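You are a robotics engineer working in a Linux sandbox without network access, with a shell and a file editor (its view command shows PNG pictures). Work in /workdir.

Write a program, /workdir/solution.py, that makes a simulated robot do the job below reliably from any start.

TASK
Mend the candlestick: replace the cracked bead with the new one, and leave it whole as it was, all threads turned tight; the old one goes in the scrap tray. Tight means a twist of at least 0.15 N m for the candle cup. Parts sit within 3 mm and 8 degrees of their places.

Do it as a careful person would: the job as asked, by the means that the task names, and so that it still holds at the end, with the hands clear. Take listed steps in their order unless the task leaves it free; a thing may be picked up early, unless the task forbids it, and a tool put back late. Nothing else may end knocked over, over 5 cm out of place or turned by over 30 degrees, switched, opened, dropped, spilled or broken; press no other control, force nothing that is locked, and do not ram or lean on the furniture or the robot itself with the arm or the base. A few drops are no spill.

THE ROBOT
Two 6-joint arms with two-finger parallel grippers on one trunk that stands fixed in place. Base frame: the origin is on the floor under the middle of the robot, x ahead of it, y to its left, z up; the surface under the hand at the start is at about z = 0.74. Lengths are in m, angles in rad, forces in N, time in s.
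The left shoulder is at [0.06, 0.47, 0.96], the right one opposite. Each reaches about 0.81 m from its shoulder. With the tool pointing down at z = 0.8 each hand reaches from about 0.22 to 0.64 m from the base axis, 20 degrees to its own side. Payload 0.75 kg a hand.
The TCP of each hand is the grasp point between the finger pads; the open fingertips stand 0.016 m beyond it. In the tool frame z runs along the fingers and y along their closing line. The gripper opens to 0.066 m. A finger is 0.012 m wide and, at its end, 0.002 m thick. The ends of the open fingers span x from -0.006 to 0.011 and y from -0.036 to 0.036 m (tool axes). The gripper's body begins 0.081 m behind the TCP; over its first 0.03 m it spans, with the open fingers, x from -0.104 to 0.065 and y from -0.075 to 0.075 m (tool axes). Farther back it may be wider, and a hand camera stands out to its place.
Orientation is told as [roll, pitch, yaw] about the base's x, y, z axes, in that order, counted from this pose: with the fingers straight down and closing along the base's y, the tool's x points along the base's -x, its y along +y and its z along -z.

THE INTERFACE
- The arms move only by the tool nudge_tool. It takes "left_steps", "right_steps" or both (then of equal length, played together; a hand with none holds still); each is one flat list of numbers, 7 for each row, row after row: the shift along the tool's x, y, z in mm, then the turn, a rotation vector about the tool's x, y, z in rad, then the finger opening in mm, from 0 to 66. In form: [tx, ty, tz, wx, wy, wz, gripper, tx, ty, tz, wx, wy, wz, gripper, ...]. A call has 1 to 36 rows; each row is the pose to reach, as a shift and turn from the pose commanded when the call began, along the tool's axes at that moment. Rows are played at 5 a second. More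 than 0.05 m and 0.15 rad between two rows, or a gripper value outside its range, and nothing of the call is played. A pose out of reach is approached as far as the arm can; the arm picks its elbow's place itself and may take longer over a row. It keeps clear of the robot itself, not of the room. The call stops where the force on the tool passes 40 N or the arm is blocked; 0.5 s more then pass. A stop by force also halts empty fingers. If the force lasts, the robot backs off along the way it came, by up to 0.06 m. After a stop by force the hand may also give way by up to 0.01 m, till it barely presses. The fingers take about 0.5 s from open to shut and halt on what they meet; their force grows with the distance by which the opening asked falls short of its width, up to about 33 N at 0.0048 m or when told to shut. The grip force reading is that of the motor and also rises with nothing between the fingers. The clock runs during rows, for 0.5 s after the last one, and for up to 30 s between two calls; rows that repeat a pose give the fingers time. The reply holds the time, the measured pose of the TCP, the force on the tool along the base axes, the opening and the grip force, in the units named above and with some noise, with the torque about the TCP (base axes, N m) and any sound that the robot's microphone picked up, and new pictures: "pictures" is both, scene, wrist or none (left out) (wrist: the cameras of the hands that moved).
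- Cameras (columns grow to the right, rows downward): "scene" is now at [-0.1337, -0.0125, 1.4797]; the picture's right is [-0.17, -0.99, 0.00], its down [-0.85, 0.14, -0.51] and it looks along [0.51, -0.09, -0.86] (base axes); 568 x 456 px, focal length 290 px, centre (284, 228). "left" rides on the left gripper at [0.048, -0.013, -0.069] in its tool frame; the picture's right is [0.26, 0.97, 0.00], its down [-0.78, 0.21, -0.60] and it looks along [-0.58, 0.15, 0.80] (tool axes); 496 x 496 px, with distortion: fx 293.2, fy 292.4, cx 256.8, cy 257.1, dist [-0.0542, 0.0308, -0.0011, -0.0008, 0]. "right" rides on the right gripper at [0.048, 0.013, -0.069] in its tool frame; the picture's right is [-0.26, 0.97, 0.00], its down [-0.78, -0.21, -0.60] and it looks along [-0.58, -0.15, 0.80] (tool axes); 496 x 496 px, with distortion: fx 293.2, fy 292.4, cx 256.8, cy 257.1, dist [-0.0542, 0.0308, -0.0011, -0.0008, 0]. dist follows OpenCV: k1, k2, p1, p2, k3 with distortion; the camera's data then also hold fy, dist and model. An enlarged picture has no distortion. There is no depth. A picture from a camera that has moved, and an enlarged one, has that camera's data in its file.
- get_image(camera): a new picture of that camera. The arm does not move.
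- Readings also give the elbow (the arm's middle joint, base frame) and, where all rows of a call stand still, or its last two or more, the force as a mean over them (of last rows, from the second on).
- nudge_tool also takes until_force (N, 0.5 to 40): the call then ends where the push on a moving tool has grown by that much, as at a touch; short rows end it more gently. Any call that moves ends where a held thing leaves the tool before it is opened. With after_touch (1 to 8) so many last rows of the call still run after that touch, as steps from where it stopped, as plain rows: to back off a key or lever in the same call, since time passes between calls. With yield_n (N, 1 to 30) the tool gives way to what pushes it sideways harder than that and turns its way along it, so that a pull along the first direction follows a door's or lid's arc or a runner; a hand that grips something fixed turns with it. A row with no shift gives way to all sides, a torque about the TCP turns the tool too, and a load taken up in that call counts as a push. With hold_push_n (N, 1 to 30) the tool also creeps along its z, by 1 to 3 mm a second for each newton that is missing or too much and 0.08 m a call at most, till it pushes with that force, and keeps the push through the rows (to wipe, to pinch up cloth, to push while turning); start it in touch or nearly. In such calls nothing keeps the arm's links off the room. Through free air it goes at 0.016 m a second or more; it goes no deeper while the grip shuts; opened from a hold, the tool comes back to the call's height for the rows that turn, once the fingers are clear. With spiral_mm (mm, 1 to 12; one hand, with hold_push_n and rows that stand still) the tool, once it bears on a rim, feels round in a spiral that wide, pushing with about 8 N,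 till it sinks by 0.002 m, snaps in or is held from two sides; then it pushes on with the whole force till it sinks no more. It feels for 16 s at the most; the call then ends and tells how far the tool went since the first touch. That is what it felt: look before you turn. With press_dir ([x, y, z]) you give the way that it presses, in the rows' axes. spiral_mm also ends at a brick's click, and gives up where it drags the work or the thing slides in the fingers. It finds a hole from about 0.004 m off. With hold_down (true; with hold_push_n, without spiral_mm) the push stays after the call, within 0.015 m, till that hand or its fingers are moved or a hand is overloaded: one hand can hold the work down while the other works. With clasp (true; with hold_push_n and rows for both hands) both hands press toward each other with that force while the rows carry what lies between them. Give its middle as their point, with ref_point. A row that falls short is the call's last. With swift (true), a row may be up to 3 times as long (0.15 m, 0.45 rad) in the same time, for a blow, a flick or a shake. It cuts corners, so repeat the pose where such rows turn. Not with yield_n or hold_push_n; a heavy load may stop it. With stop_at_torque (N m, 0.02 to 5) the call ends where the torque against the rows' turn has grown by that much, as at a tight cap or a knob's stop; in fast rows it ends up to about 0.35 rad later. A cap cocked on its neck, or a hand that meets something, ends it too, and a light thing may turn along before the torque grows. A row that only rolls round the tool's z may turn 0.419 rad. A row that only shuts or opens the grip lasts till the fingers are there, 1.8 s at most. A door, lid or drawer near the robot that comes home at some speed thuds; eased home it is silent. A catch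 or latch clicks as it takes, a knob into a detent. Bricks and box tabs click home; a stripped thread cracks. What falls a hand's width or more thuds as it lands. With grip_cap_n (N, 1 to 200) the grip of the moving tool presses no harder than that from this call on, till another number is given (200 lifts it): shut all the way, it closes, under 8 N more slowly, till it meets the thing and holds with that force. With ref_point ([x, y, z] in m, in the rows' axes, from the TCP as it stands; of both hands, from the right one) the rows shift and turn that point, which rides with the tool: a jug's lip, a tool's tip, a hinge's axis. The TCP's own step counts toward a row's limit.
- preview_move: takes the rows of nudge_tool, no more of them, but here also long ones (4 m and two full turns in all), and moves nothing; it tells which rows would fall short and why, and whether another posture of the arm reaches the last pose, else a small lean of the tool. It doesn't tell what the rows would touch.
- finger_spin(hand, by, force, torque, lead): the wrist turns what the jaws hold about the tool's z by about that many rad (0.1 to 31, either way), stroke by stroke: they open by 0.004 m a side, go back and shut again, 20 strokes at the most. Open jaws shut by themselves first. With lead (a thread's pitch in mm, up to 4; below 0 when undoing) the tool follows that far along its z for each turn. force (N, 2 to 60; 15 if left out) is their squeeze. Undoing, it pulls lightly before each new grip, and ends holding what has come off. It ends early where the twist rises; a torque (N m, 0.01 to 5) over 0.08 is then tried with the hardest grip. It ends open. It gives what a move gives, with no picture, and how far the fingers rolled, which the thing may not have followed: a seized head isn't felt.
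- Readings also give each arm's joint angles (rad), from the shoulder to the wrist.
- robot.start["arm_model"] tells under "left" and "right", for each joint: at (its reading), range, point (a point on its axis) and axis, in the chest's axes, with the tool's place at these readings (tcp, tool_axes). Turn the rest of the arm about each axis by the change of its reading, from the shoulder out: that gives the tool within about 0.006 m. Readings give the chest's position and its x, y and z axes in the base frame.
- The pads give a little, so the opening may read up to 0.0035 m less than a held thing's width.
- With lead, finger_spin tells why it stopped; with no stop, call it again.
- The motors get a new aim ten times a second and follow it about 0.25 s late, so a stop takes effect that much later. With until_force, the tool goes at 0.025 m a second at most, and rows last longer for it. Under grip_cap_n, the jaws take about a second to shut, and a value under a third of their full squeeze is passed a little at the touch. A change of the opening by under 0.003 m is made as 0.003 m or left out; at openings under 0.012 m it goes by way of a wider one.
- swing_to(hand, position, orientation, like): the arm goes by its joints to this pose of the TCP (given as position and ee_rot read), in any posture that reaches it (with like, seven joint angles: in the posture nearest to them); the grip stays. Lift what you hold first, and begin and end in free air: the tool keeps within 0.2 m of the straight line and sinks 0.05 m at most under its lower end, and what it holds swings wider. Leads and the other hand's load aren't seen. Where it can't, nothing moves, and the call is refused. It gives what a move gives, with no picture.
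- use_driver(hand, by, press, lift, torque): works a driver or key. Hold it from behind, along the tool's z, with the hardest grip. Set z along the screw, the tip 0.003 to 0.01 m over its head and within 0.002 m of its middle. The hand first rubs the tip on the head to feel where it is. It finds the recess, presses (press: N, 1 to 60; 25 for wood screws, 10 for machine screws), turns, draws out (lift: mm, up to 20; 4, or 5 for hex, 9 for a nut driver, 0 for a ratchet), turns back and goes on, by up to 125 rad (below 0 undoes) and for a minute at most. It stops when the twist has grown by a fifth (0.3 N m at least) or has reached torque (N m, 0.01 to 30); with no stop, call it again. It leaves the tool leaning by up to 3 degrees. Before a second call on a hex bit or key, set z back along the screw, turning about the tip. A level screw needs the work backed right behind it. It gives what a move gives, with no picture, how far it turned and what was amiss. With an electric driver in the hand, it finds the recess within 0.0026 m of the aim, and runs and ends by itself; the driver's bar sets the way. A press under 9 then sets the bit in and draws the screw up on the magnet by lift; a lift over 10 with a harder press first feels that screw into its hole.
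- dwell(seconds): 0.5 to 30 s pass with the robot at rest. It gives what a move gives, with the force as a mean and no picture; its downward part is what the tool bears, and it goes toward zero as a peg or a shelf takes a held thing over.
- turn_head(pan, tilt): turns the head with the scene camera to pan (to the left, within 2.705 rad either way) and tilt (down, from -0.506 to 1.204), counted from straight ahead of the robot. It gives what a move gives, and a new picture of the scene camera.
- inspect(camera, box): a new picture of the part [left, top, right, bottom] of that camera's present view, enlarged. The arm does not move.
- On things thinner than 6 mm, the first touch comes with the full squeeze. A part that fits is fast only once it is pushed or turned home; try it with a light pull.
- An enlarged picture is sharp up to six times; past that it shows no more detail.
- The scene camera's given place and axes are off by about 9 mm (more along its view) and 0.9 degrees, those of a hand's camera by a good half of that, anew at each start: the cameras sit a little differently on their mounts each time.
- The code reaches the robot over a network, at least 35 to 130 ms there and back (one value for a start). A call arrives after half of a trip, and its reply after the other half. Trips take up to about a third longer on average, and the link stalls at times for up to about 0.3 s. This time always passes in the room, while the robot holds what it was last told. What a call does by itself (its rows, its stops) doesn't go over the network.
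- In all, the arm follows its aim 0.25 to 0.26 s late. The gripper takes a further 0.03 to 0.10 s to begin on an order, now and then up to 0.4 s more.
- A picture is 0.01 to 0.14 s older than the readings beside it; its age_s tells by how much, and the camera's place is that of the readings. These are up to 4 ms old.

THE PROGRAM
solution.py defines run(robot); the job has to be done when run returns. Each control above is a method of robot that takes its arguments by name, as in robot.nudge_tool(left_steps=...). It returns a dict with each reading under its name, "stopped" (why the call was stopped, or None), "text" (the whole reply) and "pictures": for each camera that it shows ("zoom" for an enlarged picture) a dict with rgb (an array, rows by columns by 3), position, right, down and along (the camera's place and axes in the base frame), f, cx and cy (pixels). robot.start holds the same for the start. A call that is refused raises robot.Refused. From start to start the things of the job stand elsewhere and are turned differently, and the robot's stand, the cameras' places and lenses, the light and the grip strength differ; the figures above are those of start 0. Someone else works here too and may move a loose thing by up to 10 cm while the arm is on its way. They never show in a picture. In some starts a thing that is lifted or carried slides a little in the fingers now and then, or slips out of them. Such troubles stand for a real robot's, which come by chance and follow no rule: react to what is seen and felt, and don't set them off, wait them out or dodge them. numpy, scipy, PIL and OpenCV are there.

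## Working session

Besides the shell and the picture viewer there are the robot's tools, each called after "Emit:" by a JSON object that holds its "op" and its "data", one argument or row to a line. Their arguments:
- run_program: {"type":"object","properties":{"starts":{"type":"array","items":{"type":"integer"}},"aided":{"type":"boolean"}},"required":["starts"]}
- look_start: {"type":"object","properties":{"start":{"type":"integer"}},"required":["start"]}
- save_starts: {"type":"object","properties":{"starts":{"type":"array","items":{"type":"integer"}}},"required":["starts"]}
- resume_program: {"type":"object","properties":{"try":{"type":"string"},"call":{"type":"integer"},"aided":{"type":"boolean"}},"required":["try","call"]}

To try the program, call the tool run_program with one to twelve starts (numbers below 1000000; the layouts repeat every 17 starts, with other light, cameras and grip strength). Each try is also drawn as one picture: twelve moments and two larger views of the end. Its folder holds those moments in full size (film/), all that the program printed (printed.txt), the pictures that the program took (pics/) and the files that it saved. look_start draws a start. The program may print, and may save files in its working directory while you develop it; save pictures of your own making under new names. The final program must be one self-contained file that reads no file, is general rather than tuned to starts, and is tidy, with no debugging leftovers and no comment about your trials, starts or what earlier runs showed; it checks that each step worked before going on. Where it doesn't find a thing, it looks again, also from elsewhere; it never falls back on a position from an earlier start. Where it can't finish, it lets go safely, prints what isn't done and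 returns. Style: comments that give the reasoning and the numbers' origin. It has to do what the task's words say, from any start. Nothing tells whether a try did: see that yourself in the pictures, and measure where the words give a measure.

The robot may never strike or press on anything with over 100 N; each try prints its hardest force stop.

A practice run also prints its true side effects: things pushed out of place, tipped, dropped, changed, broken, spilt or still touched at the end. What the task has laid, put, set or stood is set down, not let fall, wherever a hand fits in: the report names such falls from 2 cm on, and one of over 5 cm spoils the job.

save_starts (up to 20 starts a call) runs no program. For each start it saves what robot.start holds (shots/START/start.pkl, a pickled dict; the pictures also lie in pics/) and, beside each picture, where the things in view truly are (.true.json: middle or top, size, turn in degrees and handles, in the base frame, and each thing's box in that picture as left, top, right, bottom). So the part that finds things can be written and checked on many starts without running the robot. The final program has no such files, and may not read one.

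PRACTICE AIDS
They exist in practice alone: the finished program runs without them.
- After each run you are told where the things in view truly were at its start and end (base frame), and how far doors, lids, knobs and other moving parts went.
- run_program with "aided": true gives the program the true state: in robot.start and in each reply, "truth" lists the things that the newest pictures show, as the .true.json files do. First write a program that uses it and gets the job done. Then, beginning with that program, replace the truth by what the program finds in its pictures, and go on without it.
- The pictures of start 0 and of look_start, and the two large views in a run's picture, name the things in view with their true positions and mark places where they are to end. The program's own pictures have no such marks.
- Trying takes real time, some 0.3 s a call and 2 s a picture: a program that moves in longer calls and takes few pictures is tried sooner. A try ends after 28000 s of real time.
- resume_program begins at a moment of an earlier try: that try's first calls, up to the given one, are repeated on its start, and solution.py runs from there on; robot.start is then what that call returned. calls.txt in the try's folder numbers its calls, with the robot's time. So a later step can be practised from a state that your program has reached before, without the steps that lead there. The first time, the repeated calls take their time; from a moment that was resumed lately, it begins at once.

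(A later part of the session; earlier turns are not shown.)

```bash
cd /workdir; cat src/a_base.py src/b_view.py
```

```text
import contextlib
import functools
import itertools

import cv2
import numpy as np
from scipy.linalg import block_diag
from scipy.spatial.transform import Rotation

UP = np.array([0.0, 0.0, 1.0])
TOOL_DOWN = np.diag([-1.0, 1.0, -1.0])      # tool axes at roll = pitch = yaw = 0


def unit(v):
    return np.asarray(v, float) / np.linalg.norm(v)


def turn(vector):
    """Rotation matrix of a rotation vector."""
    return cv2.Rodrigues(np.asarray(vector, float))[0]


def turn_of(matrix):
    """Rotation vector of a rotation matrix."""
    return Rotation.from_matrix(matrix).as_rotvec()


def frame(R, p):
    T = np.eye(4)
    T[:3, :3], T[:3, 3] = R, p
    return T


def upright(point):
    return frame(np.eye(3), point)


def turned(vector):
    return frame(turn(vector), np.zeros(3))


def tilt(T):
    """The angle between a pose's z axis and the vertical."""
    return np.arccos(np.clip(T[2, 2], -1, 1))


def inverse(T):
    return frame(T[:3, :3].T, -T[:3, :3].T @ T[:3, 3])


def apply(T, points):
    return np.asarray(points, float) @ T[:3, :3].T + T[:3, 3]


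def shifted(T, by):
    return frame(T[:3, :3], T[:3, 3] + by)


def wrapped(angle):
    return (angle + np.pi) % (2 * np.pi) - np.pi


def between(A, B, share, spin):
    """The pose this share of the way from A to B, on a way that turns by spin about the vertical."""
    rest = turn_of(turn(-spin * UP) @ B[:3, :3] @ A[:3, :3].T)
    return frame(turn(share * spin * UP) @ turn(share * rest) @ A[:3, :3], A[:3, 3] + share * (B[:3, 3] - A[:3, 3]))


def apart(A, B):
    """Distance and angle between two poses."""
    return np.linalg.norm(A[:3, 3] - B[:3, 3]), np.linalg.norm(turn_of(A[:3, :3] @ B[:3, :3].T))


def tool_pose(p, yaw, lean=0.0):
    """Fingers down, leaning forward (away from the hand camera) by lean, the whole turned by yaw."""
    return frame(turn(UP * yaw) @ turn([0.0, -lean, 0.0]) @ TOOL_DOWN, p)


class Chain:
    """Forward and inverse kinematics from robot.start["arm_model"]."""

    def __init__(self, start, side):
        model = start["arm_model"][side]
        chest = frame(np.array(start["chest axes"], float).T, start["chest position"])
        self.used = [i for i, axis in enumerate(model["axis"]) if np.linalg.norm(axis) > 0.5]
        self.at = np.array(model["at"])[self.used]
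        self.range = np.array(model["range"])[self.used]
        self.axes = np.array([unit(model["axis"][i]) for i in self.used]) @ chest[:3, :3].T
        self.points = apply(chest, np.array(model["point"])[self.used])
        u, _, v = np.linalg.svd(np.array(model["tool_axes"]).T)
        self.tool = chest @ frame(u @ v, model["tcp"])
        self.shoulder = self.points[1]

    def links(self, q):
        """The tool's pose, and each joint's axis and a point on it."""
        T, axes, points = np.eye(4), [], []
        for axis, point, angle in zip(self.axes, self.points, q - self.at):
            axes.append(T[:3, :3] @ axis)
            points.append(T[:3, :3] @ point + T[:3, 3])
            R = turn(axis * angle)
            T = T @ frame(R, point - R @ point)
        return T @ self.tool, np.array(axes), np.array(points)

    def pose(self, q):
        return self.links(q)[0]

    def jacobian(self, q):
        T, axes, points = self.links(q)
        return T, np.vstack([np.cross(axes, T[:3, 3] - points).T, axes.T])

    def weight(self, q):
        """Rough torque of gravity on each joint (N m), from masses at elbow, wrist and hand."""
        T, axes, points = self.links(q)
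        masses = ((2, 5.0, points[2]), (3, 6.0, points[4]), (5, 8.0, (points[4] + T[:3, 3]) / 2))
        torque = np.zeros(6)
        for joints, newtons, place in masses:
            lever = place - points[:joints]
            torque[:joints] += newtons * (axes[:joints, 1] * lever[:, 0] - axes[:joints, 0] * lever[:, 1])
        return torque

    def joints(self, T, near):
        """Joint angles for the pose T in the posture of near, or None if it is out of reach."""
        q = np.array(near, float)
        for _ in range(40):
            now, J = self.jacobian(q)
            miss = np.r_[T[:3, 3] - now[:3, 3], turn_of(T[:3, :3] @ now[:3, :3].T)]
            if np.abs(miss).max() < 1e-6:
                return q
            step = np.linalg.solve(J.T @ J + 1e-7 * np.eye(6), J.T @ miss)
            q += step * min(1.0, 0.3 / np.abs(step).max())
            q[2] = max(q[2], 0.02)
        return None


class View:
    """A picture with its lens and the pose that the robot gives for its camera."""

    def __init__(self, picture):
        self.rgb = np.asarray(picture["rgb"], np.float32)
        self.focal = np.array([picture["f"], picture.get("fy", picture["f"])])
        self.centre = np.array([picture["cx"], picture["cy"]]) - 0.5    # cx, cy count from the corner
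        self.dist = np.array(picture.get("dist", np.zeros(5)), float)
        u, _, v = np.linalg.svd(np.c_[picture["right"], picture["down"], picture["along"]])
        self.given = frame(u @ v, picture["position"])
        self.pose = self.given          # the best known pose in the world

    def project(self, points, camera=None):
        """Pixels of points; camera is the camera's pose in the points' frame."""
        camera = self.pose if camera is None else camera
        p = (np.asarray(points, float) - camera[:3, 3]) @ camera[:3, :3]
        depth = np.maximum(p[..., 2], 1e-3)
        x, y = p[..., 0] / depth, p[..., 1] / depth
        r2 = np.minimum(x * x + y * y, 3.0)
        k1, k2, p1, p2, k3 = self.dist
        gain = 1 + r2 * (k1 + r2 * (k2 + r2 * k3))
        bent = np.stack([x * gain + 2 * p1 * x * y + p2 * (r2 + 2 * x * x),
                         y * gain + 2 * p2 * x * y + p1 * (r2 + 2 * y * y)], -1)
        return bent * self.focal + self.centre

    def shows(self, point, margin):
        """Whether this point is in the picture, or within margin pixels of it."""
        pixel = self.project(point)
        return (pixel > -margin).all() and (pixel < np.array(self.rgb.shape[1::-1]) + margin).all()

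    def colours(self, pixels, image=None):
        """Colours at a 2-D array of pixels; NaN outside the picture."""
        pixels = np.clip(pixels, -1e4, 1e4).astype(np.float32)
        return cv2.remap(self.rgb if image is None else image, pixels[..., 0], pixels[..., 1],
                         cv2.INTER_LINEAR, borderMode=cv2.BORDER_CONSTANT, borderValue=(np.nan,) * 4)

    def normals(self, camera, points, tangents, outwards):
        """Pixels of an outline, and its unit normals in the picture, pointing outward."""
        pixels = self.project(points, camera)
        along = self.project(points + 1e-4 * tangents, camera) - pixels
        normals = along[:, ::-1] * [1, -1] / (np.linalg.norm(along, axis=1)[:, None] + 1e-12)
        side = ((self.project(points + 1e-4 * outwards, camera) - pixels) * normals).sum(1)
        return pixels, normals * np.where(side < 0, -1, 1)[:, None]


# Edges are sought in colour profiles across the outline, sampled every half pixel from inside
# to outside. A rule turns profiles into edge strengths: zero where the edge is of the wrong kind.
MARGIN = 10     # samples at each end of a profile that only serve the rules


def ahead(profile, samples):
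    return np.roll(profile, -samples, axis=1)


def rise(profile):
    return ahead(profile, 2) - ahead(profile, -2)


def warmth(rgb):
    """Above 0.15 for wood, above 0.7 for the red tray, below zero for the green board."""
    return (rgb[..., 0] - rgb[..., 1]) / (rgb.mean(-1) + 8)


def wood_to_board(profile):
    warm, light = warmth(profile), profile.mean(-1)
    inside, outside = ahead(warm, -6), ahead(warm, 7)
    fits = (inside > 0.1) & (inside < 0.6) & (outside < inside - 0.15) & (outside < 0.04)
    fits &= (ahead(light, 7) > 30) & (ahead(light, -6) > 35)
    return -rise(profile[..., 0] - 0.9 * profile[..., 1]), fits, 5.0


def black_to_light(profile):
    light = profile.mean(-1)
    return rise(light), ahead(light, -5) < np.minimum(70, 0.7 * ahead(light, 5)), 12.0


def any_edge(profile):
    return np.linalg.norm(rise(profile), axis=-1), True, 10.0


def find_edges(view, camera, outline, reach, rule):
    """For each point of the outline, the best edge within reach pixels along its normal."""
    points = outline[0]
    pixels, normals = view.normals(camera, *outline)
    offsets = np.arange(-2 * reach - MARGIN, 2 * reach + MARGIN + 1) / 2
    line = pixels[:, None] + offsets[:, None] * normals[:, None]
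    beside = (normals[:, ::-1] * [1, -1])[:, None]
    profile = sum(view.colours(line + k * beside) for k in (-1, 0, 1)) / 3
    seen = ~np.isnan(profile[:, len(offsets) // 2, 0]) & (apply(inverse(camera), points)[:, 2] > 0.02)
    with np.errstate(invalid="ignore"):
        strength, fits, least = rule(profile)
    strength = np.nan_to_num(strength)
    peaks = fits & (strength >= ahead(strength, 1)) & (strength >= ahead(strength, -1))
    # of two edges of like strength the nearer one is taken
    score = np.where(peaks, strength / (1 + (offsets / reach) ** 2), 0)[:, MARGIN:-MARGIN]
    best = score.argmax(1) + MARGIN
    top = strength[np.arange(len(best)), best]
    window = best[:, None] + np.arange(-3, 4)
    weight = np.maximum(np.take_along_axis(strength, window, 1) - 0.5 * top[:, None], 0)
    offset = (weight * offsets[window]).sum(1) / (weight.sum(1) + 1e-9)
    found = seen & (score.max(1) > 0) & (top > least)
    return found, pixels + offset[:, None] * normals, normals


def fit_edges(view, outline_from, camera_at, prior, cov, reaches, rule, start=None):
    """Adjust parameters so that a known outline falls on the picture's edges.

    camera_at(x) is the camera's pose in the outline's frame, outline_from(eye) the outline as seen
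    from there. Returns x, its covariance, and for each point of the outline whether it met an edge.
    """
    x = np.array(prior if start is None else start, float)
    n = len(x)
    stiffness = np.zeros((n + 1, n + 1))
    stiffness[:n, :n] = np.linalg.inv(cov)
    stiffness[n, n] = 1 / 0.3 ** 2      # blur and glare shift all edges alike, by some 0.3 px
    bias = 0.0
    for reach in reaches:
        camera = camera_at(x)
        outline = outline_from(camera[:3, 3])
        found, pixels, normals = find_edges(view, camera, outline, reach, rule)
        points, pixels, normals = outline[0][found], pixels[found], normals[found]

        def misses(at):
            return ((view.project(points, camera_at(at)) - pixels) * normals).sum(1)

        miss = misses(x)
        J = np.stack([(misses(x + 1e-6 * e) - miss) / 1e-6 for e in np.eye(n)] + [np.ones(len(miss))], 1)
        step = np.r_[np.zeros(n), bias]
        for scale in np.geomspace(reach / 2, max(0.5, reach / 10), 8):
            # neighbouring points share their errors, so each counts as 0.7 px; outliers fade out
            weight = 1 / (1 + ((miss + J @ step) / scale) ** 2) ** 2 / max(0.7, scale) ** 2
            information = stiffness + (J.T * weight) @ J
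            step = -np.linalg.solve(information, (J.T * weight) @ miss + stiffness @ np.r_[x - prior, 0])
        x, bias = x + step[:n], step[n]
    met = found.copy()
    met[found] = np.abs(miss + J @ step) < 1.0
    return x, np.linalg.inv(information)[:n, :n], met


def circle(radius, z, count):
    """Outline of a circle about the z axis: points, tangents and outward directions."""
    angle = np.arange(count) * 2 * np.pi / count
    out = np.c_[np.cos(angle), np.sin(angle), np.zeros(count)]
    return radius * out + z * UP, np.cross(UP, out), out


def segment(a, b, outward, count):
    a, b = np.asarray(a, float), np.asarray(b, float)
    return np.linspace(a, b, count), np.tile(unit(b - a), (count, 1)), np.tile(unit(outward), (count, 1))


def joined(outlines):
    return tuple(np.vstack(column) for column in zip(*outlines))


# The repair board, in its own frame: origin on its top in the middle of the wooden ring that
# seats the candlestick's foot, y along its length. Sizes as measured in pictures.
BOARD_HALF = np.array([0.12, 0.25])
BOARD_HUE = np.array([0.953, 1.051, 0.996], np.float32)     # red, green and blue over their mean
RING_RADIUS, RING_HEIGHT, RING_POINTS = 0.0503, 0.004, 100


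def board_outline(eye):
    """The ring's outer edge, then those edges of the board behind which the table shows."""
    points, tangents, out = circle(RING_RADIUS, RING_HEIGHT, RING_POINTS)
    # where the ring's side faces the camera, its shaded wall blurs the edge: about half of it counts
    facing = ((eye - points) * out).sum(1) > 0
    points[facing, 2] = 0.6 * RING_HEIGHT
    parts = [(points, tangents, out)]
    for axis in (0, 1):
        for sign in (-1, 1):
            normal, along = sign * np.eye(3)[axis], np.eye(3)[1 - axis] * (BOARD_HALF[1 - axis] - 0.012)
            if eye @ normal < BOARD_HALF[axis]:
                middle = normal * BOARD_HALF[axis]
                parts.append(segment(middle - along, middle + along, -normal, int(400 * BOARD_HALF[1 - axis])))
    return joined(parts)


def finger_outline(gap):
    """The three straight edges of each fingertip that the hand camera sees, in tool axes."""
    parts = []
    for side in (-1, 1):
        def at(x, y, z):
            return np.array([x / 1000, side * (y / 1000 + gap / 2), z / 1000])
        # millimetres, fitted to enlarged pictures at several openings
        parts += [segment(at(-1.8, 0.0, 14.5), at(-9.0, 1.9, -6.0), [-1, -side, 0], 14),
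                  segment(at(0.7, -0.15, 16.0), at(6.8, -0.15, 16.0), [0, -side / 2, 1], 10),
                  segment(at(8.95, 1.65, 15.0), at(12.0, 9.7, -2.0), [1, side, 1], 14)]
    return joined(parts)
```

```bash
cd /workdir; cat src/c_calib.py src/d_hand.py
```

```text
class Calibration:
    """Where one hand and its camera truly are, learnt from every picture of the board.

    The readings differ from the truth by an offset in each joint, by joints that give under the
    arm's weight, by the stand's place, and by the camera's seat on its mount. A Kalman filter
    holds these; its slow drift lets the newest pictures decide near the present pose.
    """
    OFFSET, GIVE, STAND, MOUNT = slice(0, 6), slice(6, 10), slice(10, 13), slice(13, 19)
    SPREAD = np.r_[0.025, 0.02, 0.02, 0.05, 0.05, 0.05, 0.003, 0.003, 0.01, 0.01, 0.015, 0.015, 0.008,
                   [0.005] * 3, [0.008] * 3]
    DRIFT = np.r_[[0.0003] * 6, [0.0] * 4, [0.0001] * 3, [0.00002] * 6]
    JITTER = np.r_[[0.00015] * 3, [0.0005] * 3]     # what the model misses in a single picture

    def __init__(self, chain):
        self.chain = chain
        self.x = np.zeros(len(self.SPREAD))
        self.cov = np.diag(self.SPREAD ** 2)

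    def errors(self, q, x):
        return x[self.OFFSET] + np.r_[0, x[self.GIVE], 0] * self.chain.weight(q)

    def tool(self, q, x=None):
        """The tool's true pose at these joint readings."""
        x = self.x if x is None else x
        return shifted(self.chain.pose(q + self.errors(q, x)), x[self.STAND])

    def joints(self, T, near):
        """The joint readings at which the tool truly has the pose T, or None."""
        true = self.chain.joints(shifted(T, -self.x[self.STAND]), near + self.errors(near, self.x))
        if true is None:
            return None
        return true - self.errors(true - self.errors(near, self.x), self.x)

    def mount(self, nominal, x=None):
        """The camera's true pose in tool axes."""
        seat = (self.x if x is None else x)[self.MOUNT]
        return frame(turn(seat[3:]) @ nominal[:3, :3], nominal[:3, 3] + seat[:3])

    def see_fingers(self, view, nominal, gap):
        outline = finger_outline(gap)
        x, cov, met = fit_edges(view, lambda eye: outline, lambda x: self.mount(nominal, x),
                                self.x, self.cov, (40, 25, 12, 6, 3), black_to_light)
        # each fingertip has to show most of its edges
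        if min(met[:len(met) // 2].mean(), met[len(met) // 2:].mean()) < 0.6:
            return False
        self.x, self.cov = x, cov
        return True

    def see_board(self, view, nominal, q, board):
        """Learn from the board in this picture, and set the view's pose. False if it isn't seen."""
        n = len(self.x)
        to_board = inverse(board)

        def camera_at(x):
            return to_board @ self.tool(q, x) @ self.mount(nominal, x) @ frame(turn(x[n + 3:]), x[n:n + 3])

        prior = np.r_[self.x, np.zeros(6)]
        cov = block_diag(self.cov + np.diag(self.DRIFT ** 2), np.diag(self.JITTER ** 2))
        view.pose = board @ camera_at(prior)
        # how far off the ring may be in the picture sets the reach of the search
        middle = view.project(np.zeros(3), camera_at(prior))
        J = np.stack([(view.project(np.zeros(3), camera_at(prior + 1e-6 * e)) - middle) / 1e-6
                      for e in np.eye(n + 6)], 1)
        spread = J @ cov @ J.T
        reach = int(np.clip(4 * np.sqrt(np.trace(spread)), 6, 70))
        start = prior
        if reach > 10:
            start = prior + cov @ J.T @ np.linalg.solve(spread, ring_shift(view, camera_at(prior), reach))
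        reaches = (min(reach, 20), min(reach, 10), 5, 3)
        x, cov, met = fit_edges(view, board_outline, camera_at, prior, cov, reaches, wood_to_board, start)
        if met[:RING_POINTS].sum() < 20 and (reach > 10 or met.sum() < 50):
            return False
        self.x, self.cov = x[:n], cov[:n, :n]
        view.pose = board @ camera_at(x)
        return True


def ring_shift(view, camera, reach):
    """The shift in pixels that best lays the wooden ring on the picture."""
    warm = warmth(cv2.GaussianBlur(view.rgb, (0, 0), 1.0))
    wood, green = ((warm > 0.12) & (warm < 0.6)).astype(np.float32), (warm < 0.03).astype(np.float32)
    shifts = np.stack(np.meshgrid(*[np.arange(-reach, reach + 1, 2)] * 2), -1).reshape(-1, 1, 2)

    def sample(image, radius):
        pixels = view.project(circle(radius, RING_HEIGHT, 48)[0], camera)
        return np.nan_to_num(view.colours(pixels + shifts, image))

    score = sample(wood, 0.93 * RING_RADIUS) * sample(green, 1.12 * RING_RADIUS) * sample(green, 0.75 * RING_RADIUS)
    return shifts[score.sum(1).argmax(), 0]


class Trouble(Exception):
    """The job can't go on."""


class Setback(Exception):
    """A step went wrong, and may be tried anew."""


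class Link:
    """The robot, with its newest readings."""

    def __init__(self, robot):
        self.robot, self.now = robot, robot.start
        self.gains = {}     # for each camera, the factors on red, green and blue that undo its colour cast

    def call(self, control, **arguments):
        reply = getattr(self.robot, control)(**arguments)
        if "right_position" in reply:
            self.now = reply
        return reply

    def picture(self, camera, box=None):
        if box is None:
            view = View(self.call("get_image", camera=camera)["pictures"][camera])
        else:
            view = View(self.call("inspect", camera=camera, box=[int(b) for b in box])["pictures"]["zoom"])
        view.rgb = view.rgb * self.gains.get(camera, 1)
        return view

    def balance(self, camera, view, board):
        """Learn a camera's colour cast from the first picture of the board, whose hue is known."""
        if camera not in self.gains:
            grid = np.stack(np.meshgrid(*[np.linspace(-half, half, 30) for half in BOARD_HALF], [0.0]), -1)
            colours = view.colours(view.project(apply(board, grid[:, :, 0]))).reshape(-1, 3)
            colours = colours[colours.mean(1) > 45]     # neither outside the picture nor on the black fingers
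            if len(colours) > 150:
                self.gains[camera] = BOARD_HUE / np.median(colours / colours.mean(1)[:, None], 0)
                view.rgb = view.rgb * self.gains[camera]


class Hand:
    """Moves one hand to true poses, in spite of its soft and sticking joints.

    A joint rests anywhere within a band around its sagged command: it moves only once the command
    leads by the band's half width. So each row is worked out in joint space, with that lead added
    in the direction each joint has to go. Middle and width of each band are learnt on the way.
    """
    SAG = np.array([0, 0.003, 0.003, 0, 0, 0])                          # rad per N m of weight
    HALF_BAND = np.array([0.003, 0.014, 0.006, 0.002, 0.002, 0.002])    # rad, measured in slow sweeps
    SCATTER = np.array([0.0015, 0.003, 0.004, 0.002, 0.003, 0.002])     # rad, where a joint comes to rest
    STIFFNESS = np.array([43, 265, 227, 10.4, 37, 8])                   # N m per rad, from lag against torque

    def __init__(self, link, side):
        self.link, self.side = link, side
        self.chain = Chain(link.robot.start, side)
        self.calibration = Calibration(self.chain)
        self.aim = self.reading()       # the pose last commanded, in the robot's own terms
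        self.aim_is_known = False       # not at the start, nor after a stop
        self.opening = min(66.0, 1000 * self.gap())
        self.band = np.c_[np.zeros(6), self.HALF_BAND]
        self.band_cov = np.array([np.diag([(1.5 * s) ** 2, (0.25 * h) ** 2])
                                  for s, h in zip(self.SCATTER, self.HALF_BAND)])
        self.fingers_seen = 0
        self.part = self.held = None    # what it holds, and that part's pose in tool axes
        self.aside = tool_pose([0.30, 0.40 if side == "left" else -0.40, 1.0], 0.0)

    def value(self, name):
        return self.link.now[f"{self.side}_{name}"]

    def gap(self):
        return self.value("finger_gap")

    def reading(self):
        return frame(Rotation.from_euler("xyz", self.value("ee_rot")).as_matrix() @ TOOL_DOWN, self.value("position"))

    def joints(self):
        """Joint angles; worked back from the pose, which is read more finely than they are."""
        coarse = np.array(self.value("joint angles"))[self.chain.used]
        fine = self.chain.joints(self.reading(), coarse)
        return coarse if fine is None else fine

    def pose(self):
        return self.calibration.tool(self.joints())

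    def heading(self, point):
        """The direction from the shoulder to this point: at that yaw the wrist's roll is in its middle."""
        return np.arctan2(*(point - self.chain.shoulder)[1::-1])

    def twist(self, T):
        """How far a pose is turned about the vertical from its heading."""
        return wrapped(np.arctan2(-T[0, 1], T[1, 1]) - self.heading(T[:3, 3]))

    def room(self, q):
        """Radians to spare before a joint's stop, a stretched elbow or a straight wrist, where the arm fails."""
        return min(q[2] - 0.25, q[4] - 0.15, (q - self.chain.range[:, 0]).min(), (self.chain.range[:, 1] - q).min())

    def posture(self, T):
        """The joint readings for this true pose with the wrist bent its usual way, or None."""
        chain, q = self.chain, self.chain.at.copy()
        q[0] += chain.axes[0, 2] * (self.heading(T[:3, 3]) - self.heading(chain.tool[:3, 3]))
        q[5] += chain.axes[5, 2] * (self.twist(T) - self.twist(chain.tool))
        q = self.calibration.joints(T, q)
        if q is not None and q[4] < 0:
            q = self.calibration.joints(T, q * [1, 1, 1, 1, -1, 1] + [0, 0, 0, np.pi, 0, np.pi])
        return None if q is None or self.room(wrapped(q)) < 0.1 else wrapped(q)

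    def strain(self, T):
        """0 for a pose that the arm takes with ease, up to 1 at its limits, and infinite beyond."""
        q = self.posture(T)
        # with the elbow bent by under 0.8 rad, the hand comes to rest up to 10 mm off
        return np.inf if q is None else max(0.0, (0.5 - self.room(q)) / 0.4, (1.0 - q[2]) / 0.65) ** 2

    def command_for(self, q, lead):
        """The pose to command so that the joints rest at q; lead runs from -1 to 1 across each band."""
        return self.chain.pose(q - self.SAG * self.chain.weight(q) - self.band[:, 0] + lead * self.band[:, 1])

    def play(self, aims, **options):
        """Send commanded poses as rows: 36 in a call, and under 0.05 m and 0.15 rad (swift: 0.45) apart."""
        poses = [self.aim]
        for aim in aims:
            last = poses[-1]
            distance, angle = apart(last, aim)
            count = int(max(distance / 0.045, angle / (0.42 if options.get("swift") else 0.14))) + 1
            poses += [between(last, aim, (k + 1) / count, 0.0) for k in range(count)]
        for first in range(1, len(poses), 36):
            batch, rows = poses[first:first + 36], []
            for aim in batch:
                step = inverse(self.aim) @ aim
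                rows += [*(1000 * step[:3, 3]), *turn_of(step[:3, :3]), self.opening]
            reply = self.link.call("nudge_tool", **{f"{self.side}_steps": [float(v) for v in rows]}, **options)
            self.aim = batch[-1]
            distance, angle = apart(self.aim, self.reading())
            if reply["stopped"] or distance > 0.05 or angle > 0.2:
                self.aim, self.aim_is_known = self.command_for(self.joints(), 0), False
                raise Setback(f"the {self.side} arm stopped short ({reply['stopped']})")

    def swing(self, goal):
        """A move in free air. As it names its goal outright, the command is known after it."""
        rpy = Rotation.from_matrix(goal[:3, :3] @ TOOL_DOWN.T).as_euler("xyz")
        self.link.call("swing_to", hand=self.side, position=[float(v) for v in goal[:3, 3]],
                       orientation=[float(v) for v in rpy])
        self.aim, self.aim_is_known = goal, True

    def line(self, goals, stride, pace=0.12):
        """Poses, row by row, on straight lines through these goals. The wrist rolls through its middle."""
        poses = [self.pose()]
        for goal in goals:
            start = poses[-1]
            spin = self.twist(goal) - self.twist(start) + self.heading(goal[:3, 3]) - self.heading(start[:3, 3])
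            spin *= goal[2, 2] < -0.8
            distance, angle = apart(start, between(start, goal, 0.1, spin))
            rows = int(np.ceil(10 * max(distance / stride, angle / pace, 0.001)))
            poses += [between(start, goal, (row + 1) / rows, spin) for row in range(rows)]
        return poses[1:]

    def route(self, poses):
        """Joint readings from here along these poses, or None if the arm can't follow them."""
        route = [self.joints()]
        least = min(0.0, self.room(route[0]) - 0.05)
        for pose in poses:
            q = self.calibration.joints(pose, route[-1])
            if q is None or self.room(q) < least or np.abs(q - route[-1]).max() > 0.4:
                return None
            route.append(q)
        return np.array(route)

    def arcs(self, goals):
        """Joint readings, row by row, that go evenly from goal to goal; None if one is out of reach.

        Between two good postures, this way comes near no stop and no straight wrist.
        """
        route = [self.joints()]
        for goal in goals:
            q = self.posture(goal)
            if q is None:
                return None
            distance, angle = apart(self.chain.pose(route[-1]), self.chain.pose(q))
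            rows = int(np.ceil(max(distance / 0.022, angle / 0.12, np.abs(q - route[-1]).max() / 0.12)))
            route += list(np.linspace(route[-1], q, rows + 1)[1:])
        return np.array(route + route[-1:])

    def move(self, *goals, stride=0.02, pace=0.12, free=True):
        """Go in straight lines through these true poses, by stride (m) and pace (rad) a row."""
        route = self.route(self.line(goals, stride, pace))
        if route is None:
            raise Setback(f"the {self.side} arm can't reach its goal")
        self.follow(route, swift=pace > 0.14, free=free)

    def follow(self, route, swift=False, free=True):
        """Go along these joint readings. With free, nothing is touched, so the miss teaches the bands."""
        ways, way, mark = [], np.zeros(6), route[0]
        for q in route[1:]:
            moves = np.abs(q - mark) > 0.0006       # a joint with less to go is left where it sticks
            way, mark = np.where(moves, np.sign(q - mark), way), np.where(moves, q, mark)
            ways.append(way)
        # first take up the bands, and at the end go back toward their middles, where the arm stays put
        aims = [self.command_for(route[0], 0.7 * ways[0])]
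        aims += [self.command_for(q, way) for q, way in zip(route[1:], ways)]
        self.play(aims + [aims[-1], self.command_for(route[-1], 0.3 * way)], swift=swift)
        if free:
            self.learn_bands(self.joints() - route[-1], way, np.abs(route[-1] - route[0])[:5].max())

    def learn_bands(self, miss, way, travel):
        for j in range(6):
            cov = self.band_cov[j] + np.diag([0.03 + 2 * travel ** 2, 0.002]) * self.SCATTER[j] ** 2
            if way[j]:
                seen = np.array([1.0, -way[j]])
                gain = cov @ seen / (seen @ cov @ seen + self.SCATTER[j] ** 2)
                self.band[j] += gain * np.clip(miss[j], -4 * self.SCATTER[j], 4 * self.SCATTER[j])
                cov = cov - np.outer(gain, seen @ cov)
            self.band_cov[j] = cov

    def miss(self, goal):
        """Sideways and upward distance (m) and angle (rad) from the goal."""
        now = self.pose()
        off = now[:3, 3] - goal[:3, 3]
        return np.hypot(off[0], off[1]), off[2], apart(now, goal)[1]

    def settle(self, goal, sideways, upright, stride=0.01, pace=0.12):
        """Move and correct until the hand rests about this near the goal; the demand eases as tries go by."""
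        for tries in range(8):
            self.move(goal, stride=stride, pace=pace)
            across, up, angle = self.miss(goal)
            if max(across / sideways, abs(up) / upright, angle / 0.01) < 1 + 0.15 * tries:
                return

    def press(self, goal, newtons):
        """Bear down with about this force on something that keeps the hand just short of the goal."""
        q = self.calibration.joints(goal, self.joints())
        give = self.chain.jacobian(q)[1].T @ np.r_[-newtons * UP, np.zeros(3)] / self.STIFFNESS
        aim = self.command_for(q + give, np.sign(give) * [0, 1, 1, 0, 1, 0])
        self.play([between(self.aim, aim, share, 0.0) for share in (0.25, 0.5, 0.75, 1, 1)])

    def grip(self, opening, force=None):
        """Set the opening (mm); with force (N), the squeeze is held to that."""
        self.opening = opening
        self.play([self.aim] * 2, **({} if force is None else {"grip_cap_n": force}))

    def look(self, board):
        """A picture from this hand's camera, with its true pose and its true seat on the hand."""
        view = self.link.picture(self.side)
        self.link.balance(self.side, view, board)
        nominal = inverse(self.reading()) @ view.given
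        if self.fingers_seen < 2 and self.part is None and self.gap() > 0.03:
            self.fingers_seen += self.calibration.see_fingers(view, nominal, self.gap())
        view.sees_board = self.calibration.see_board(view, nominal, self.joints(), board)
        view.mount = self.calibration.mount(nominal)
        return view

    def enlarge(self, view, point, half):
        """A new picture of what lies within half of this point, from where the hand took that view."""
        middle, pixels = view.project(point), half * view.focal[0] / np.linalg.norm(point - view.pose[:3, 3])
        close = self.link.picture(self.side, np.clip([middle - pixels, middle + pixels], 0, len(view.rgb)).ravel())
        close.pose = view.pose @ inverse(view.given) @ close.given
        return close
```

```bash
cd /workdir; cat src/e_parts.py src/f_scene.py
```

```text
TONES = np.array([[1 / 3, 1, 0.5], [1 / 3, -1, 0.5], [1 / 3, 0, -1]], np.float32)   # lightness, redness, yellowness


def tones(rgb):
    """Tones on a log scale, so that colours and edges count alike in light and shade."""
    return np.log(rgb + 12) @ TONES


class Shape:
    """A turned part: its profile (radius and height in mm, round the section) and what shows of it."""
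    AROUND = 48

    def __init__(self, profile, creases, weights, fits_colour, telltale=None):
        self.corners = np.array(profile, float) / 1000
        self.creases = [profile.index(corner) for corner in creases]
        self.weights = np.array(weights, np.float32)        # of the three tones, for its edges
        self.fits_colour = fits_colour
        self.telltale = telltale        # radius and height (mm) of a sharp edge that only one end has
        self.radius, self.height = self.corners.max(0)
        self.flat = self.height < self.radius
        self.rims = np.vstack([circle(radius, z, 16)[0] for radius, z in self.corners])
        self.sides = np.roll(self.corners, -1, 0) - self.corners
        self.facing = self.sides[:, ::-1] * [1, -1] / np.linalg.norm(self.sides, axis=1)[:, None]
        self.section = np.zeros((int(self.height * 5000) + 3, int(self.radius * 5000) + 3), np.uint8)
        cv2.fillPoly(self.section, [np.round(self.corners * 5000).astype(np.int32) + [0, 1]], 1)

    def rule(self, profile):
        # on a linear scale, where blur leaves an edge in its place
        light = profile[:, profile.shape[1] // 2].mean(-1)[:, None] + 12
        return np.linalg.norm(rise(profile @ TONES * self.weights), axis=-1) / light, True, 0.08

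    def posed(self, R, middle):
        return frame(R, middle - self.height / 2 * R[:, 2])

    def resting(self, R, point):
        """Its pose in this attitude on a floor, with its middle over this point of it."""
        return self.posed(R, point + self.below(tilt(R)) * UP)

    def middle(self, T):
        return apply(T, self.height / 2 * UP)

    def below(self, angle):
        """How far it reaches below its middle when its axis is tilted by this angle."""
        return ((self.corners - [0, self.height / 2]) @ [np.sin(angle), -np.cos(angle)]).max()

    def holds(self, points):
        """Which of these points lie in the material."""
        rows = np.clip(np.round(points[..., 2] * 5000) + 1, 0, self.section.shape[0] - 1).astype(int)
        columns = np.minimum(np.round(np.hypot(points[..., 0], points[..., 1]) * 5000), self.section.shape[1] - 1)
        return self.section[rows, columns.astype(int)] > 0

    def in_sight(self, points, normals, eye):
        rays = (eye - points) / np.linalg.norm(eye - points, axis=1)[:, None]
        steps = np.arange(0.0008, 2 * self.radius + self.height, 0.0008)[:, None, None]
        return ~self.holds(points + 0.0004 * normals + steps * rays).any(0)

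    def outline(self, eye):
        """Silhouette and creases as seen from the eye: points, tangents and outward directions."""
        parts = []
        _, _, out = circle(1.0, 0.0, self.AROUND)
        front = np.outer(self.facing[:, 0], out @ eye) + \
            (self.facing[:, 1] * eye[2] - (self.facing * self.corners).sum(1))[:, None] > 0
        for k, (radius, z) in enumerate(self.corners):
            convex = self.sides[k - 1] @ self.facing[k] > 0
            shows = (front[k - 1] | front[k]) if k in self.creases else (front[k - 1] != front[k]) & convex
            if radius > 0:
                points, tangents, _ = circle(radius, z, self.AROUND)
                normal = unit(self.facing[k - 1] + self.facing[k])
                shows = shows & (np.arange(self.AROUND) % (1 if radius > 0.006 else 2) == 0)
                parts.append([column[shows] for column in (points, tangents, normal[0] * out + normal[1] * UP)])
        # a cone's silhouette is a pair of straight lines, where its surface runs along the line of sight
        for corner, side, (outward, upward) in zip(self.corners, self.sides, self.facing):
            cosine = (outward * corner[0] + upward * (corner[1] - eye[2])) / (outward * np.hypot(*eye[:2]) + 1e-12)
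            if outward > 0 and abs(cosine) < 1:
                sight = unit(eye - corner[1] * UP)
                count = int(np.ceil(np.linalg.norm(side) * np.hypot(*sight[:2]) / 0.002))
                places = corner + np.outer((np.arange(count) + 0.5) / count, side)
                for angle in np.arctan2(eye[1], eye[0]) + np.arccos(cosine) * np.array([-1, 1]):
                    axes = np.array([[np.cos(angle), np.sin(angle), 0.0], UP])
                    parts.append([places @ axes, np.tile(unit(side) @ axes, (count, 1)),
                                  np.tile([outward, upward] @ axes, (count, 1))])
        points, tangents, normals = joined(parts)
        keep = self.in_sight(points, normals, eye)
        return points[keep], tangents[keep], normals[keep]

    def surface(self, eye):
        """Points of the surface that face the eye."""
        _, _, out = circle(1.0, 0.0, 16)
        middles = self.corners + self.sides / 2
        points = (middles[:, :1, None] * out + middles[:, 1:, None] * UP).reshape(-1, 3)
        normals = (self.facing[:, :1, None] * out + self.facing[:, 1:, None] * UP).reshape(-1, 3)
        keep = (((eye - points) * normals).sum(1) > 0.3 * np.linalg.norm(eye)) & self.in_sight(points, normals, eye)
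        return points[keep]


def is_silver(light, red, yellow):
    """Grey to within 0.03, unlike the board (redness -0.085), and lighter than the fingers."""
    return (red > -0.04) & (red < 0.13) & (np.abs(yellow) < 0.16) & (light > 4.1)


def is_gilt(light, red, yellow):
    return (yellow > 0.35) & (red > 0) & (red < 0.7 * yellow)


def is_green(light, red, yellow):
    return red < -0.35


# Profiles as measured in enlarged pictures from the side and from both ends. Holes are drawn blind,
# since their far ends make no clear edge. The foot comes with its stem, lower collar and rod.
CUP = Shape([(3, 0), (9, 0), (9, 8.2), (13.5, 12.5), (13.5, 34), (15, 37), (15, 38), (11, 38), (11, 18.5),
             (0, 18.5), (0, 12), (3, 12)], [(3, 0), (9, 0), (9, 8.2), (13.5, 12.5), (15, 38), (11, 38)],
            (1, 2, 2), is_silver)
PAN = Shape([(3.6, 0), (11.8, 0), (24, 2), (28, 4.5), (28, 11), (26.8, 11), (26.3, 5), (13, 3), (12, 4), (4.5, 4),
             (3.6, 3.2), (3.6, 1), (0, 1), (0, 0.5), (3.6, 0.5)], [(3.6, 0), (11.8, 0), (12, 4), (4.5, 4)],
            (1, 2, 2), is_silver, (26.7, 11))
COLLAR = Shape([(3.6, 0.8), (4.5, 0), (8.5, 0), (13.1, 2), (13.1, 7), (8.5, 9), (4.5, 9), (3.6, 8.2), (3.6, 5), (0, 5),
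                (0, 4), (3.6, 4)], [(3.6, 0.8), (3.6, 8.2)], (0.4, 2, 2), is_gilt, (9, 0))
BEAD = Shape([(3.6, 0.8), (4.5, 0), (11.5, 0), (13.2, 1.2), (14.2, 3), (15.1, 5.5), (15.8, 9.5), (16, 13), (15.8, 16.5),
              (15.1, 20.5), (14.2, 23), (13.2, 24.8), (11.5, 26), (4.5, 26), (3.6, 25.2), (3.6, 14), (0, 14), (0, 12),
              (3.6, 12)], [(3.6, 0.8), (3.6, 25.2)], (0.4, 2, 1), is_green)
FOOT = Shape([(0, 0), (42, 0), (42, 3), (38.1, 6), (19, 13), (13, 21), (13, 24), (11.5, 24), (11.5, 54), (13.1, 56),
              (13.1, 61), (8.5, 63), (3, 63), (3, 112), (2.1, 113), (0, 113)], [(38.1, 6)], (1, 2, 2), is_silver)


REAL = 1.05     # the merit of a fit is 1.2 or more where the part is there, and under 1 by chance


class Sighting:
    """Seeks one shape in one picture. Poses are in the frame in which the camera's pose is given."""

    def __init__(self, view, camera, shape):
        self.view, self.camera, self.shape = view, camera, shape
        smooth = cv2.GaussianBlur(tones(view.rgb), (0, 0), 1.0)
        self.coloured = np.float32(shape.fits_colour(*np.moveaxis(smooth, -1, 0)))
        # for each pixel, how clearly an edge runs there and which way, as twice its normal's angle
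        gy, gx = np.gradient(smooth * shape.weights, axis=(0, 1))
        xx, yy, xy = (gx * gx).sum(-1), (gy * gy).sum(-1), (gx * gy).sum(-1)
        self.field = cv2.GaussianBlur(np.dstack([xx - yy, 2 * xy]) / (xx + yy + 0.03 ** 2)[..., None], (0, 0), 1.0)

    def pixel_size(self, point):
        return np.linalg.norm(point - self.camera[:3, 3]) / self.view.focal[0]

    def slide(self, T, axes, half):
        """The pose within half of T along these two axes that fits best, after the score of its edges (1 at most)."""
        camera = inverse(T) @ self.camera
        outline = self.shape.outline(camera[:3, 3])
        _, normals = self.view.normals(camera, *outline)
        wanted = np.c_[normals[:, 0] ** 2 - normals[:, 1] ** 2, 2 * normals[:, 0] * normals[:, 1]]
        steps = np.linspace(-half, half, int(np.ceil(half / self.pixel_size(T[:3, 3]))) + 1)
        shifts = np.stack(np.meshgrid(steps, steps), -1).reshape(-1, 2) @ axes
        pixels = self.view.project(apply(T, outline[0]) + shifts[:, None], self.camera)
        scores = (np.nan_to_num(self.view.colours(pixels, self.field)) * wanted).sum(-1).mean(1)
        # gleams and shadows make edges too, so the colour just inside the outline has a say
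        inside = 0.85 * pixels + 0.15 * pixels.mean(1, keepdims=True)
        best = np.argmax(scores + 0.7 * np.nan_to_num(self.view.colours(inside, self.coloured)).mean(1))
        return scores[best], shifted(T, shifts[best])

    def refine(self, T, spread):
        """The pose fitted to the edges, after its merit: its score plus the share of the outline that met an edge.

        spread is how far it may be off: along its own three axes, and tilted about its x and y.
        """
        def pose(x):
            return self.shape.posed(T[:3, :3] @ turn([x[3], x[4], 0.0]), self.shape.middle(T) + T[:3, :3] @ x[:3])

        # a long reach finds a tilt, a short one keeps to the right one of two close edges
        fits = [fit_edges(self.view, self.shape.outline, lambda x: inverse(pose(x)) @ self.camera, np.zeros(5),
                          np.diag(spread) ** 2, reaches, self.shape.rule) for reaches in ((3, 3, 3), (7, 4, 3))]
        x, _, met = max(fits, key=lambda fit: fit[2].mean())
        return self.merit(pose(x), met.mean()), pose(x)

    def merit(self, T, met):
        surface = apply(T, self.shape.surface(apply(inverse(T), self.camera[:3, 3])))
        return self.slide(T, np.eye(3)[:2], 0.0)[0] + met if self.colour_share(surface) > 0.2 else 0.0

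    def colour_share(self, points):
        """The share of these points at which the shape's colour shows."""
        return np.nan_to_num(self.view.colours(self.view.project(points, self.camera)[None], self.coloured)).mean()

    def stands_out(self, T):
        """The share of its area that has its colour, less that share in an equal area around it."""
        middle = self.view.project(self.shape.middle(T), self.camera)
        hull = cv2.convexHull(np.float32(self.view.project(apply(T, self.shape.rims), self.camera) - middle))
        inner, outer = (cv2.fillConvexPoly(np.zeros_like(self.coloured), np.int32(middle + scale * hull), 1)
                        for scale in (1, np.sqrt(2)))
        return ((2 * inner - outer) * self.coloured).sum() / (cv2.contourArea(hull) + 1)

    def sharpness(self, T):
        """How many times sharper the shading breaks at the telltale edge than just inside it."""
        radius, z = np.array(self.shape.telltale) / 1000
        offsets = np.arange(-60, 21) * 0.00005
        points = apply(T, (radius + offsets)[:, None] * circle(1.0, 0.0, 240)[0][:, None] + z * UP)
        light = np.log(self.view.colours(self.view.project(points, self.camera)).mean(-1) + 12)
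        arcs = light.reshape(24, 10, -1).mean(1)
        # a narrow difference less a third of one that is thrice as wide: zero on any even slope
        breaks = np.abs(ahead(arcs, 3) - ahead(arcs, -3) - (ahead(arcs, 9) - ahead(arcs, -9)) / 3)
        at, inside = (np.nanmedian(breaks[:, first:first + 22].max(1)) for first in (49, 15))
        return at / (inside + 0.005)

    def marbling(self, T):
        """The pattern on the flat top of a bead at this pose, as a spectrum round each of six rings."""
        rings = np.array([circle(radius, self.shape.height, 72)[0] for radius in np.linspace(0.0055, 0.0105, 6)])
        light = np.log(self.view.colours(self.view.project(apply(T, rings), self.camera))[..., 1] + 12)
        light = np.nan_to_num(light - light.mean(1, keepdims=True))
        return np.fft.rfft(light / (np.linalg.norm(light) + 1e-9))


TRAY_HALF, TRAY_FLOOR, TRAY_RIM = np.array([0.045, 0.055]), 0.004, 0.028
BOARD_TOP, BOARD_THICKNESS = 0.752, 0.012


def find_rectangle(view, kind, middle, reach, half, step):
    """The pose of a level rectangle within reach of middle, and its score (1 is perfect).

    kind is a picture that holds 1 where the colour is the rectangle's, -1 where it is that of its
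    surroundings, and 0 where something hides them. A band inside and one outside the edge count.
    """
    count = int((reach + np.linalg.norm(half)) / step)
    grid = np.stack(np.meshgrid(*[np.arange(-count, count + 1) * step] * 2), -1)
    plan = np.nan_to_num(view.colours(view.project(middle + np.dstack([grid, 0 * grid[..., 0]])), kind))
    size = int((np.linalg.norm(half) + 5 * step) / step)
    local = np.stack(np.meshgrid(*[np.arange(-size, size + 1) * step] * 2), -1)
    best = (-1.0, None)
    for yaw in np.arange(-30, 30) * np.pi / 60:
        outside = (np.abs(local @ turn(yaw * UP)[:2, :2]) - half).max(-1)
        bands = (-np.sign(outside) * (np.abs(outside) < 4 * step)).astype(np.float32)
        scores = cv2.filter2D(plan, -1, bands / np.abs(bands).sum(), borderType=cv2.BORDER_CONSTANT)
        if scores.max() > best[0]:
            best = scores.max(), frame(turn(yaw * UP), middle + np.r_[grid.reshape(-1, 2)[scores.argmax()], 0])
    return best[1], best[0]


def board_in(view):
    """The board's rough pose, as a dark green rectangle on wood, or None."""
    kind = np.clip((0.08 - warmth(cv2.GaussianBlur(view.rgb, (0, 0), 0.7))) / 0.14, -1, 1)
    pose, score = find_rectangle(view, kind, np.array([0.45, 0.0, BOARD_TOP]), 0.4, BOARD_HALF, 0.006)
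    return pose if score > 0.35 else None


def fit_board(view, board, free):
    """Lay the board's outline on a picture of the head camera and set the view's pose to suit.

    The camera's given pose is off by about 9 mm and 0.9 degrees. With free, the board may move
    too, and so gets its place. Returns the board's pose, or None if it isn't seen.
    """
    def board_at(x):
        return board @ frame(turn(x[2] * UP), [x[0], x[1], 0.0])

    def camera_at(x):
        return inverse(board_at(x)) @ view.given @ frame(turn(x[6:]), x[3:6])

    spread = np.r_[np.array([0.02, 0.02, 0.05]) * (1 if free else 1e-3), [0.012] * 3, [0.016] * 3]
    x, _, met = fit_edges(view, board_outline, camera_at, np.zeros(9), np.diag(spread) ** 2,
                          (30, 20, 10, 5, 3), wood_to_board)
    if met.sum() < 80:
        return None
    view.pose = board_at(x) @ camera_at(x)
    return board_at(x)


def tray_in(view, middle, reach):
    """The pose of the red tray's underside, or None. Its red outline is mostly that of its rim."""
    warm, light = warmth(cv2.GaussianBlur(view.rgb, (0, 0), 1.0)), view.rgb.mean(-1)
    kind = (warm > 0.65).astype(np.float32) - ((warm < 0.5) & (light > 45))
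    pose, score = find_rectangle(view, kind, middle + 0.85 * TRAY_RIM * UP, reach, TRAY_HALF + 0.003, 0.003)
    return shifted(pose, -0.85 * TRAY_RIM * UP) if score > 0.45 else None
```

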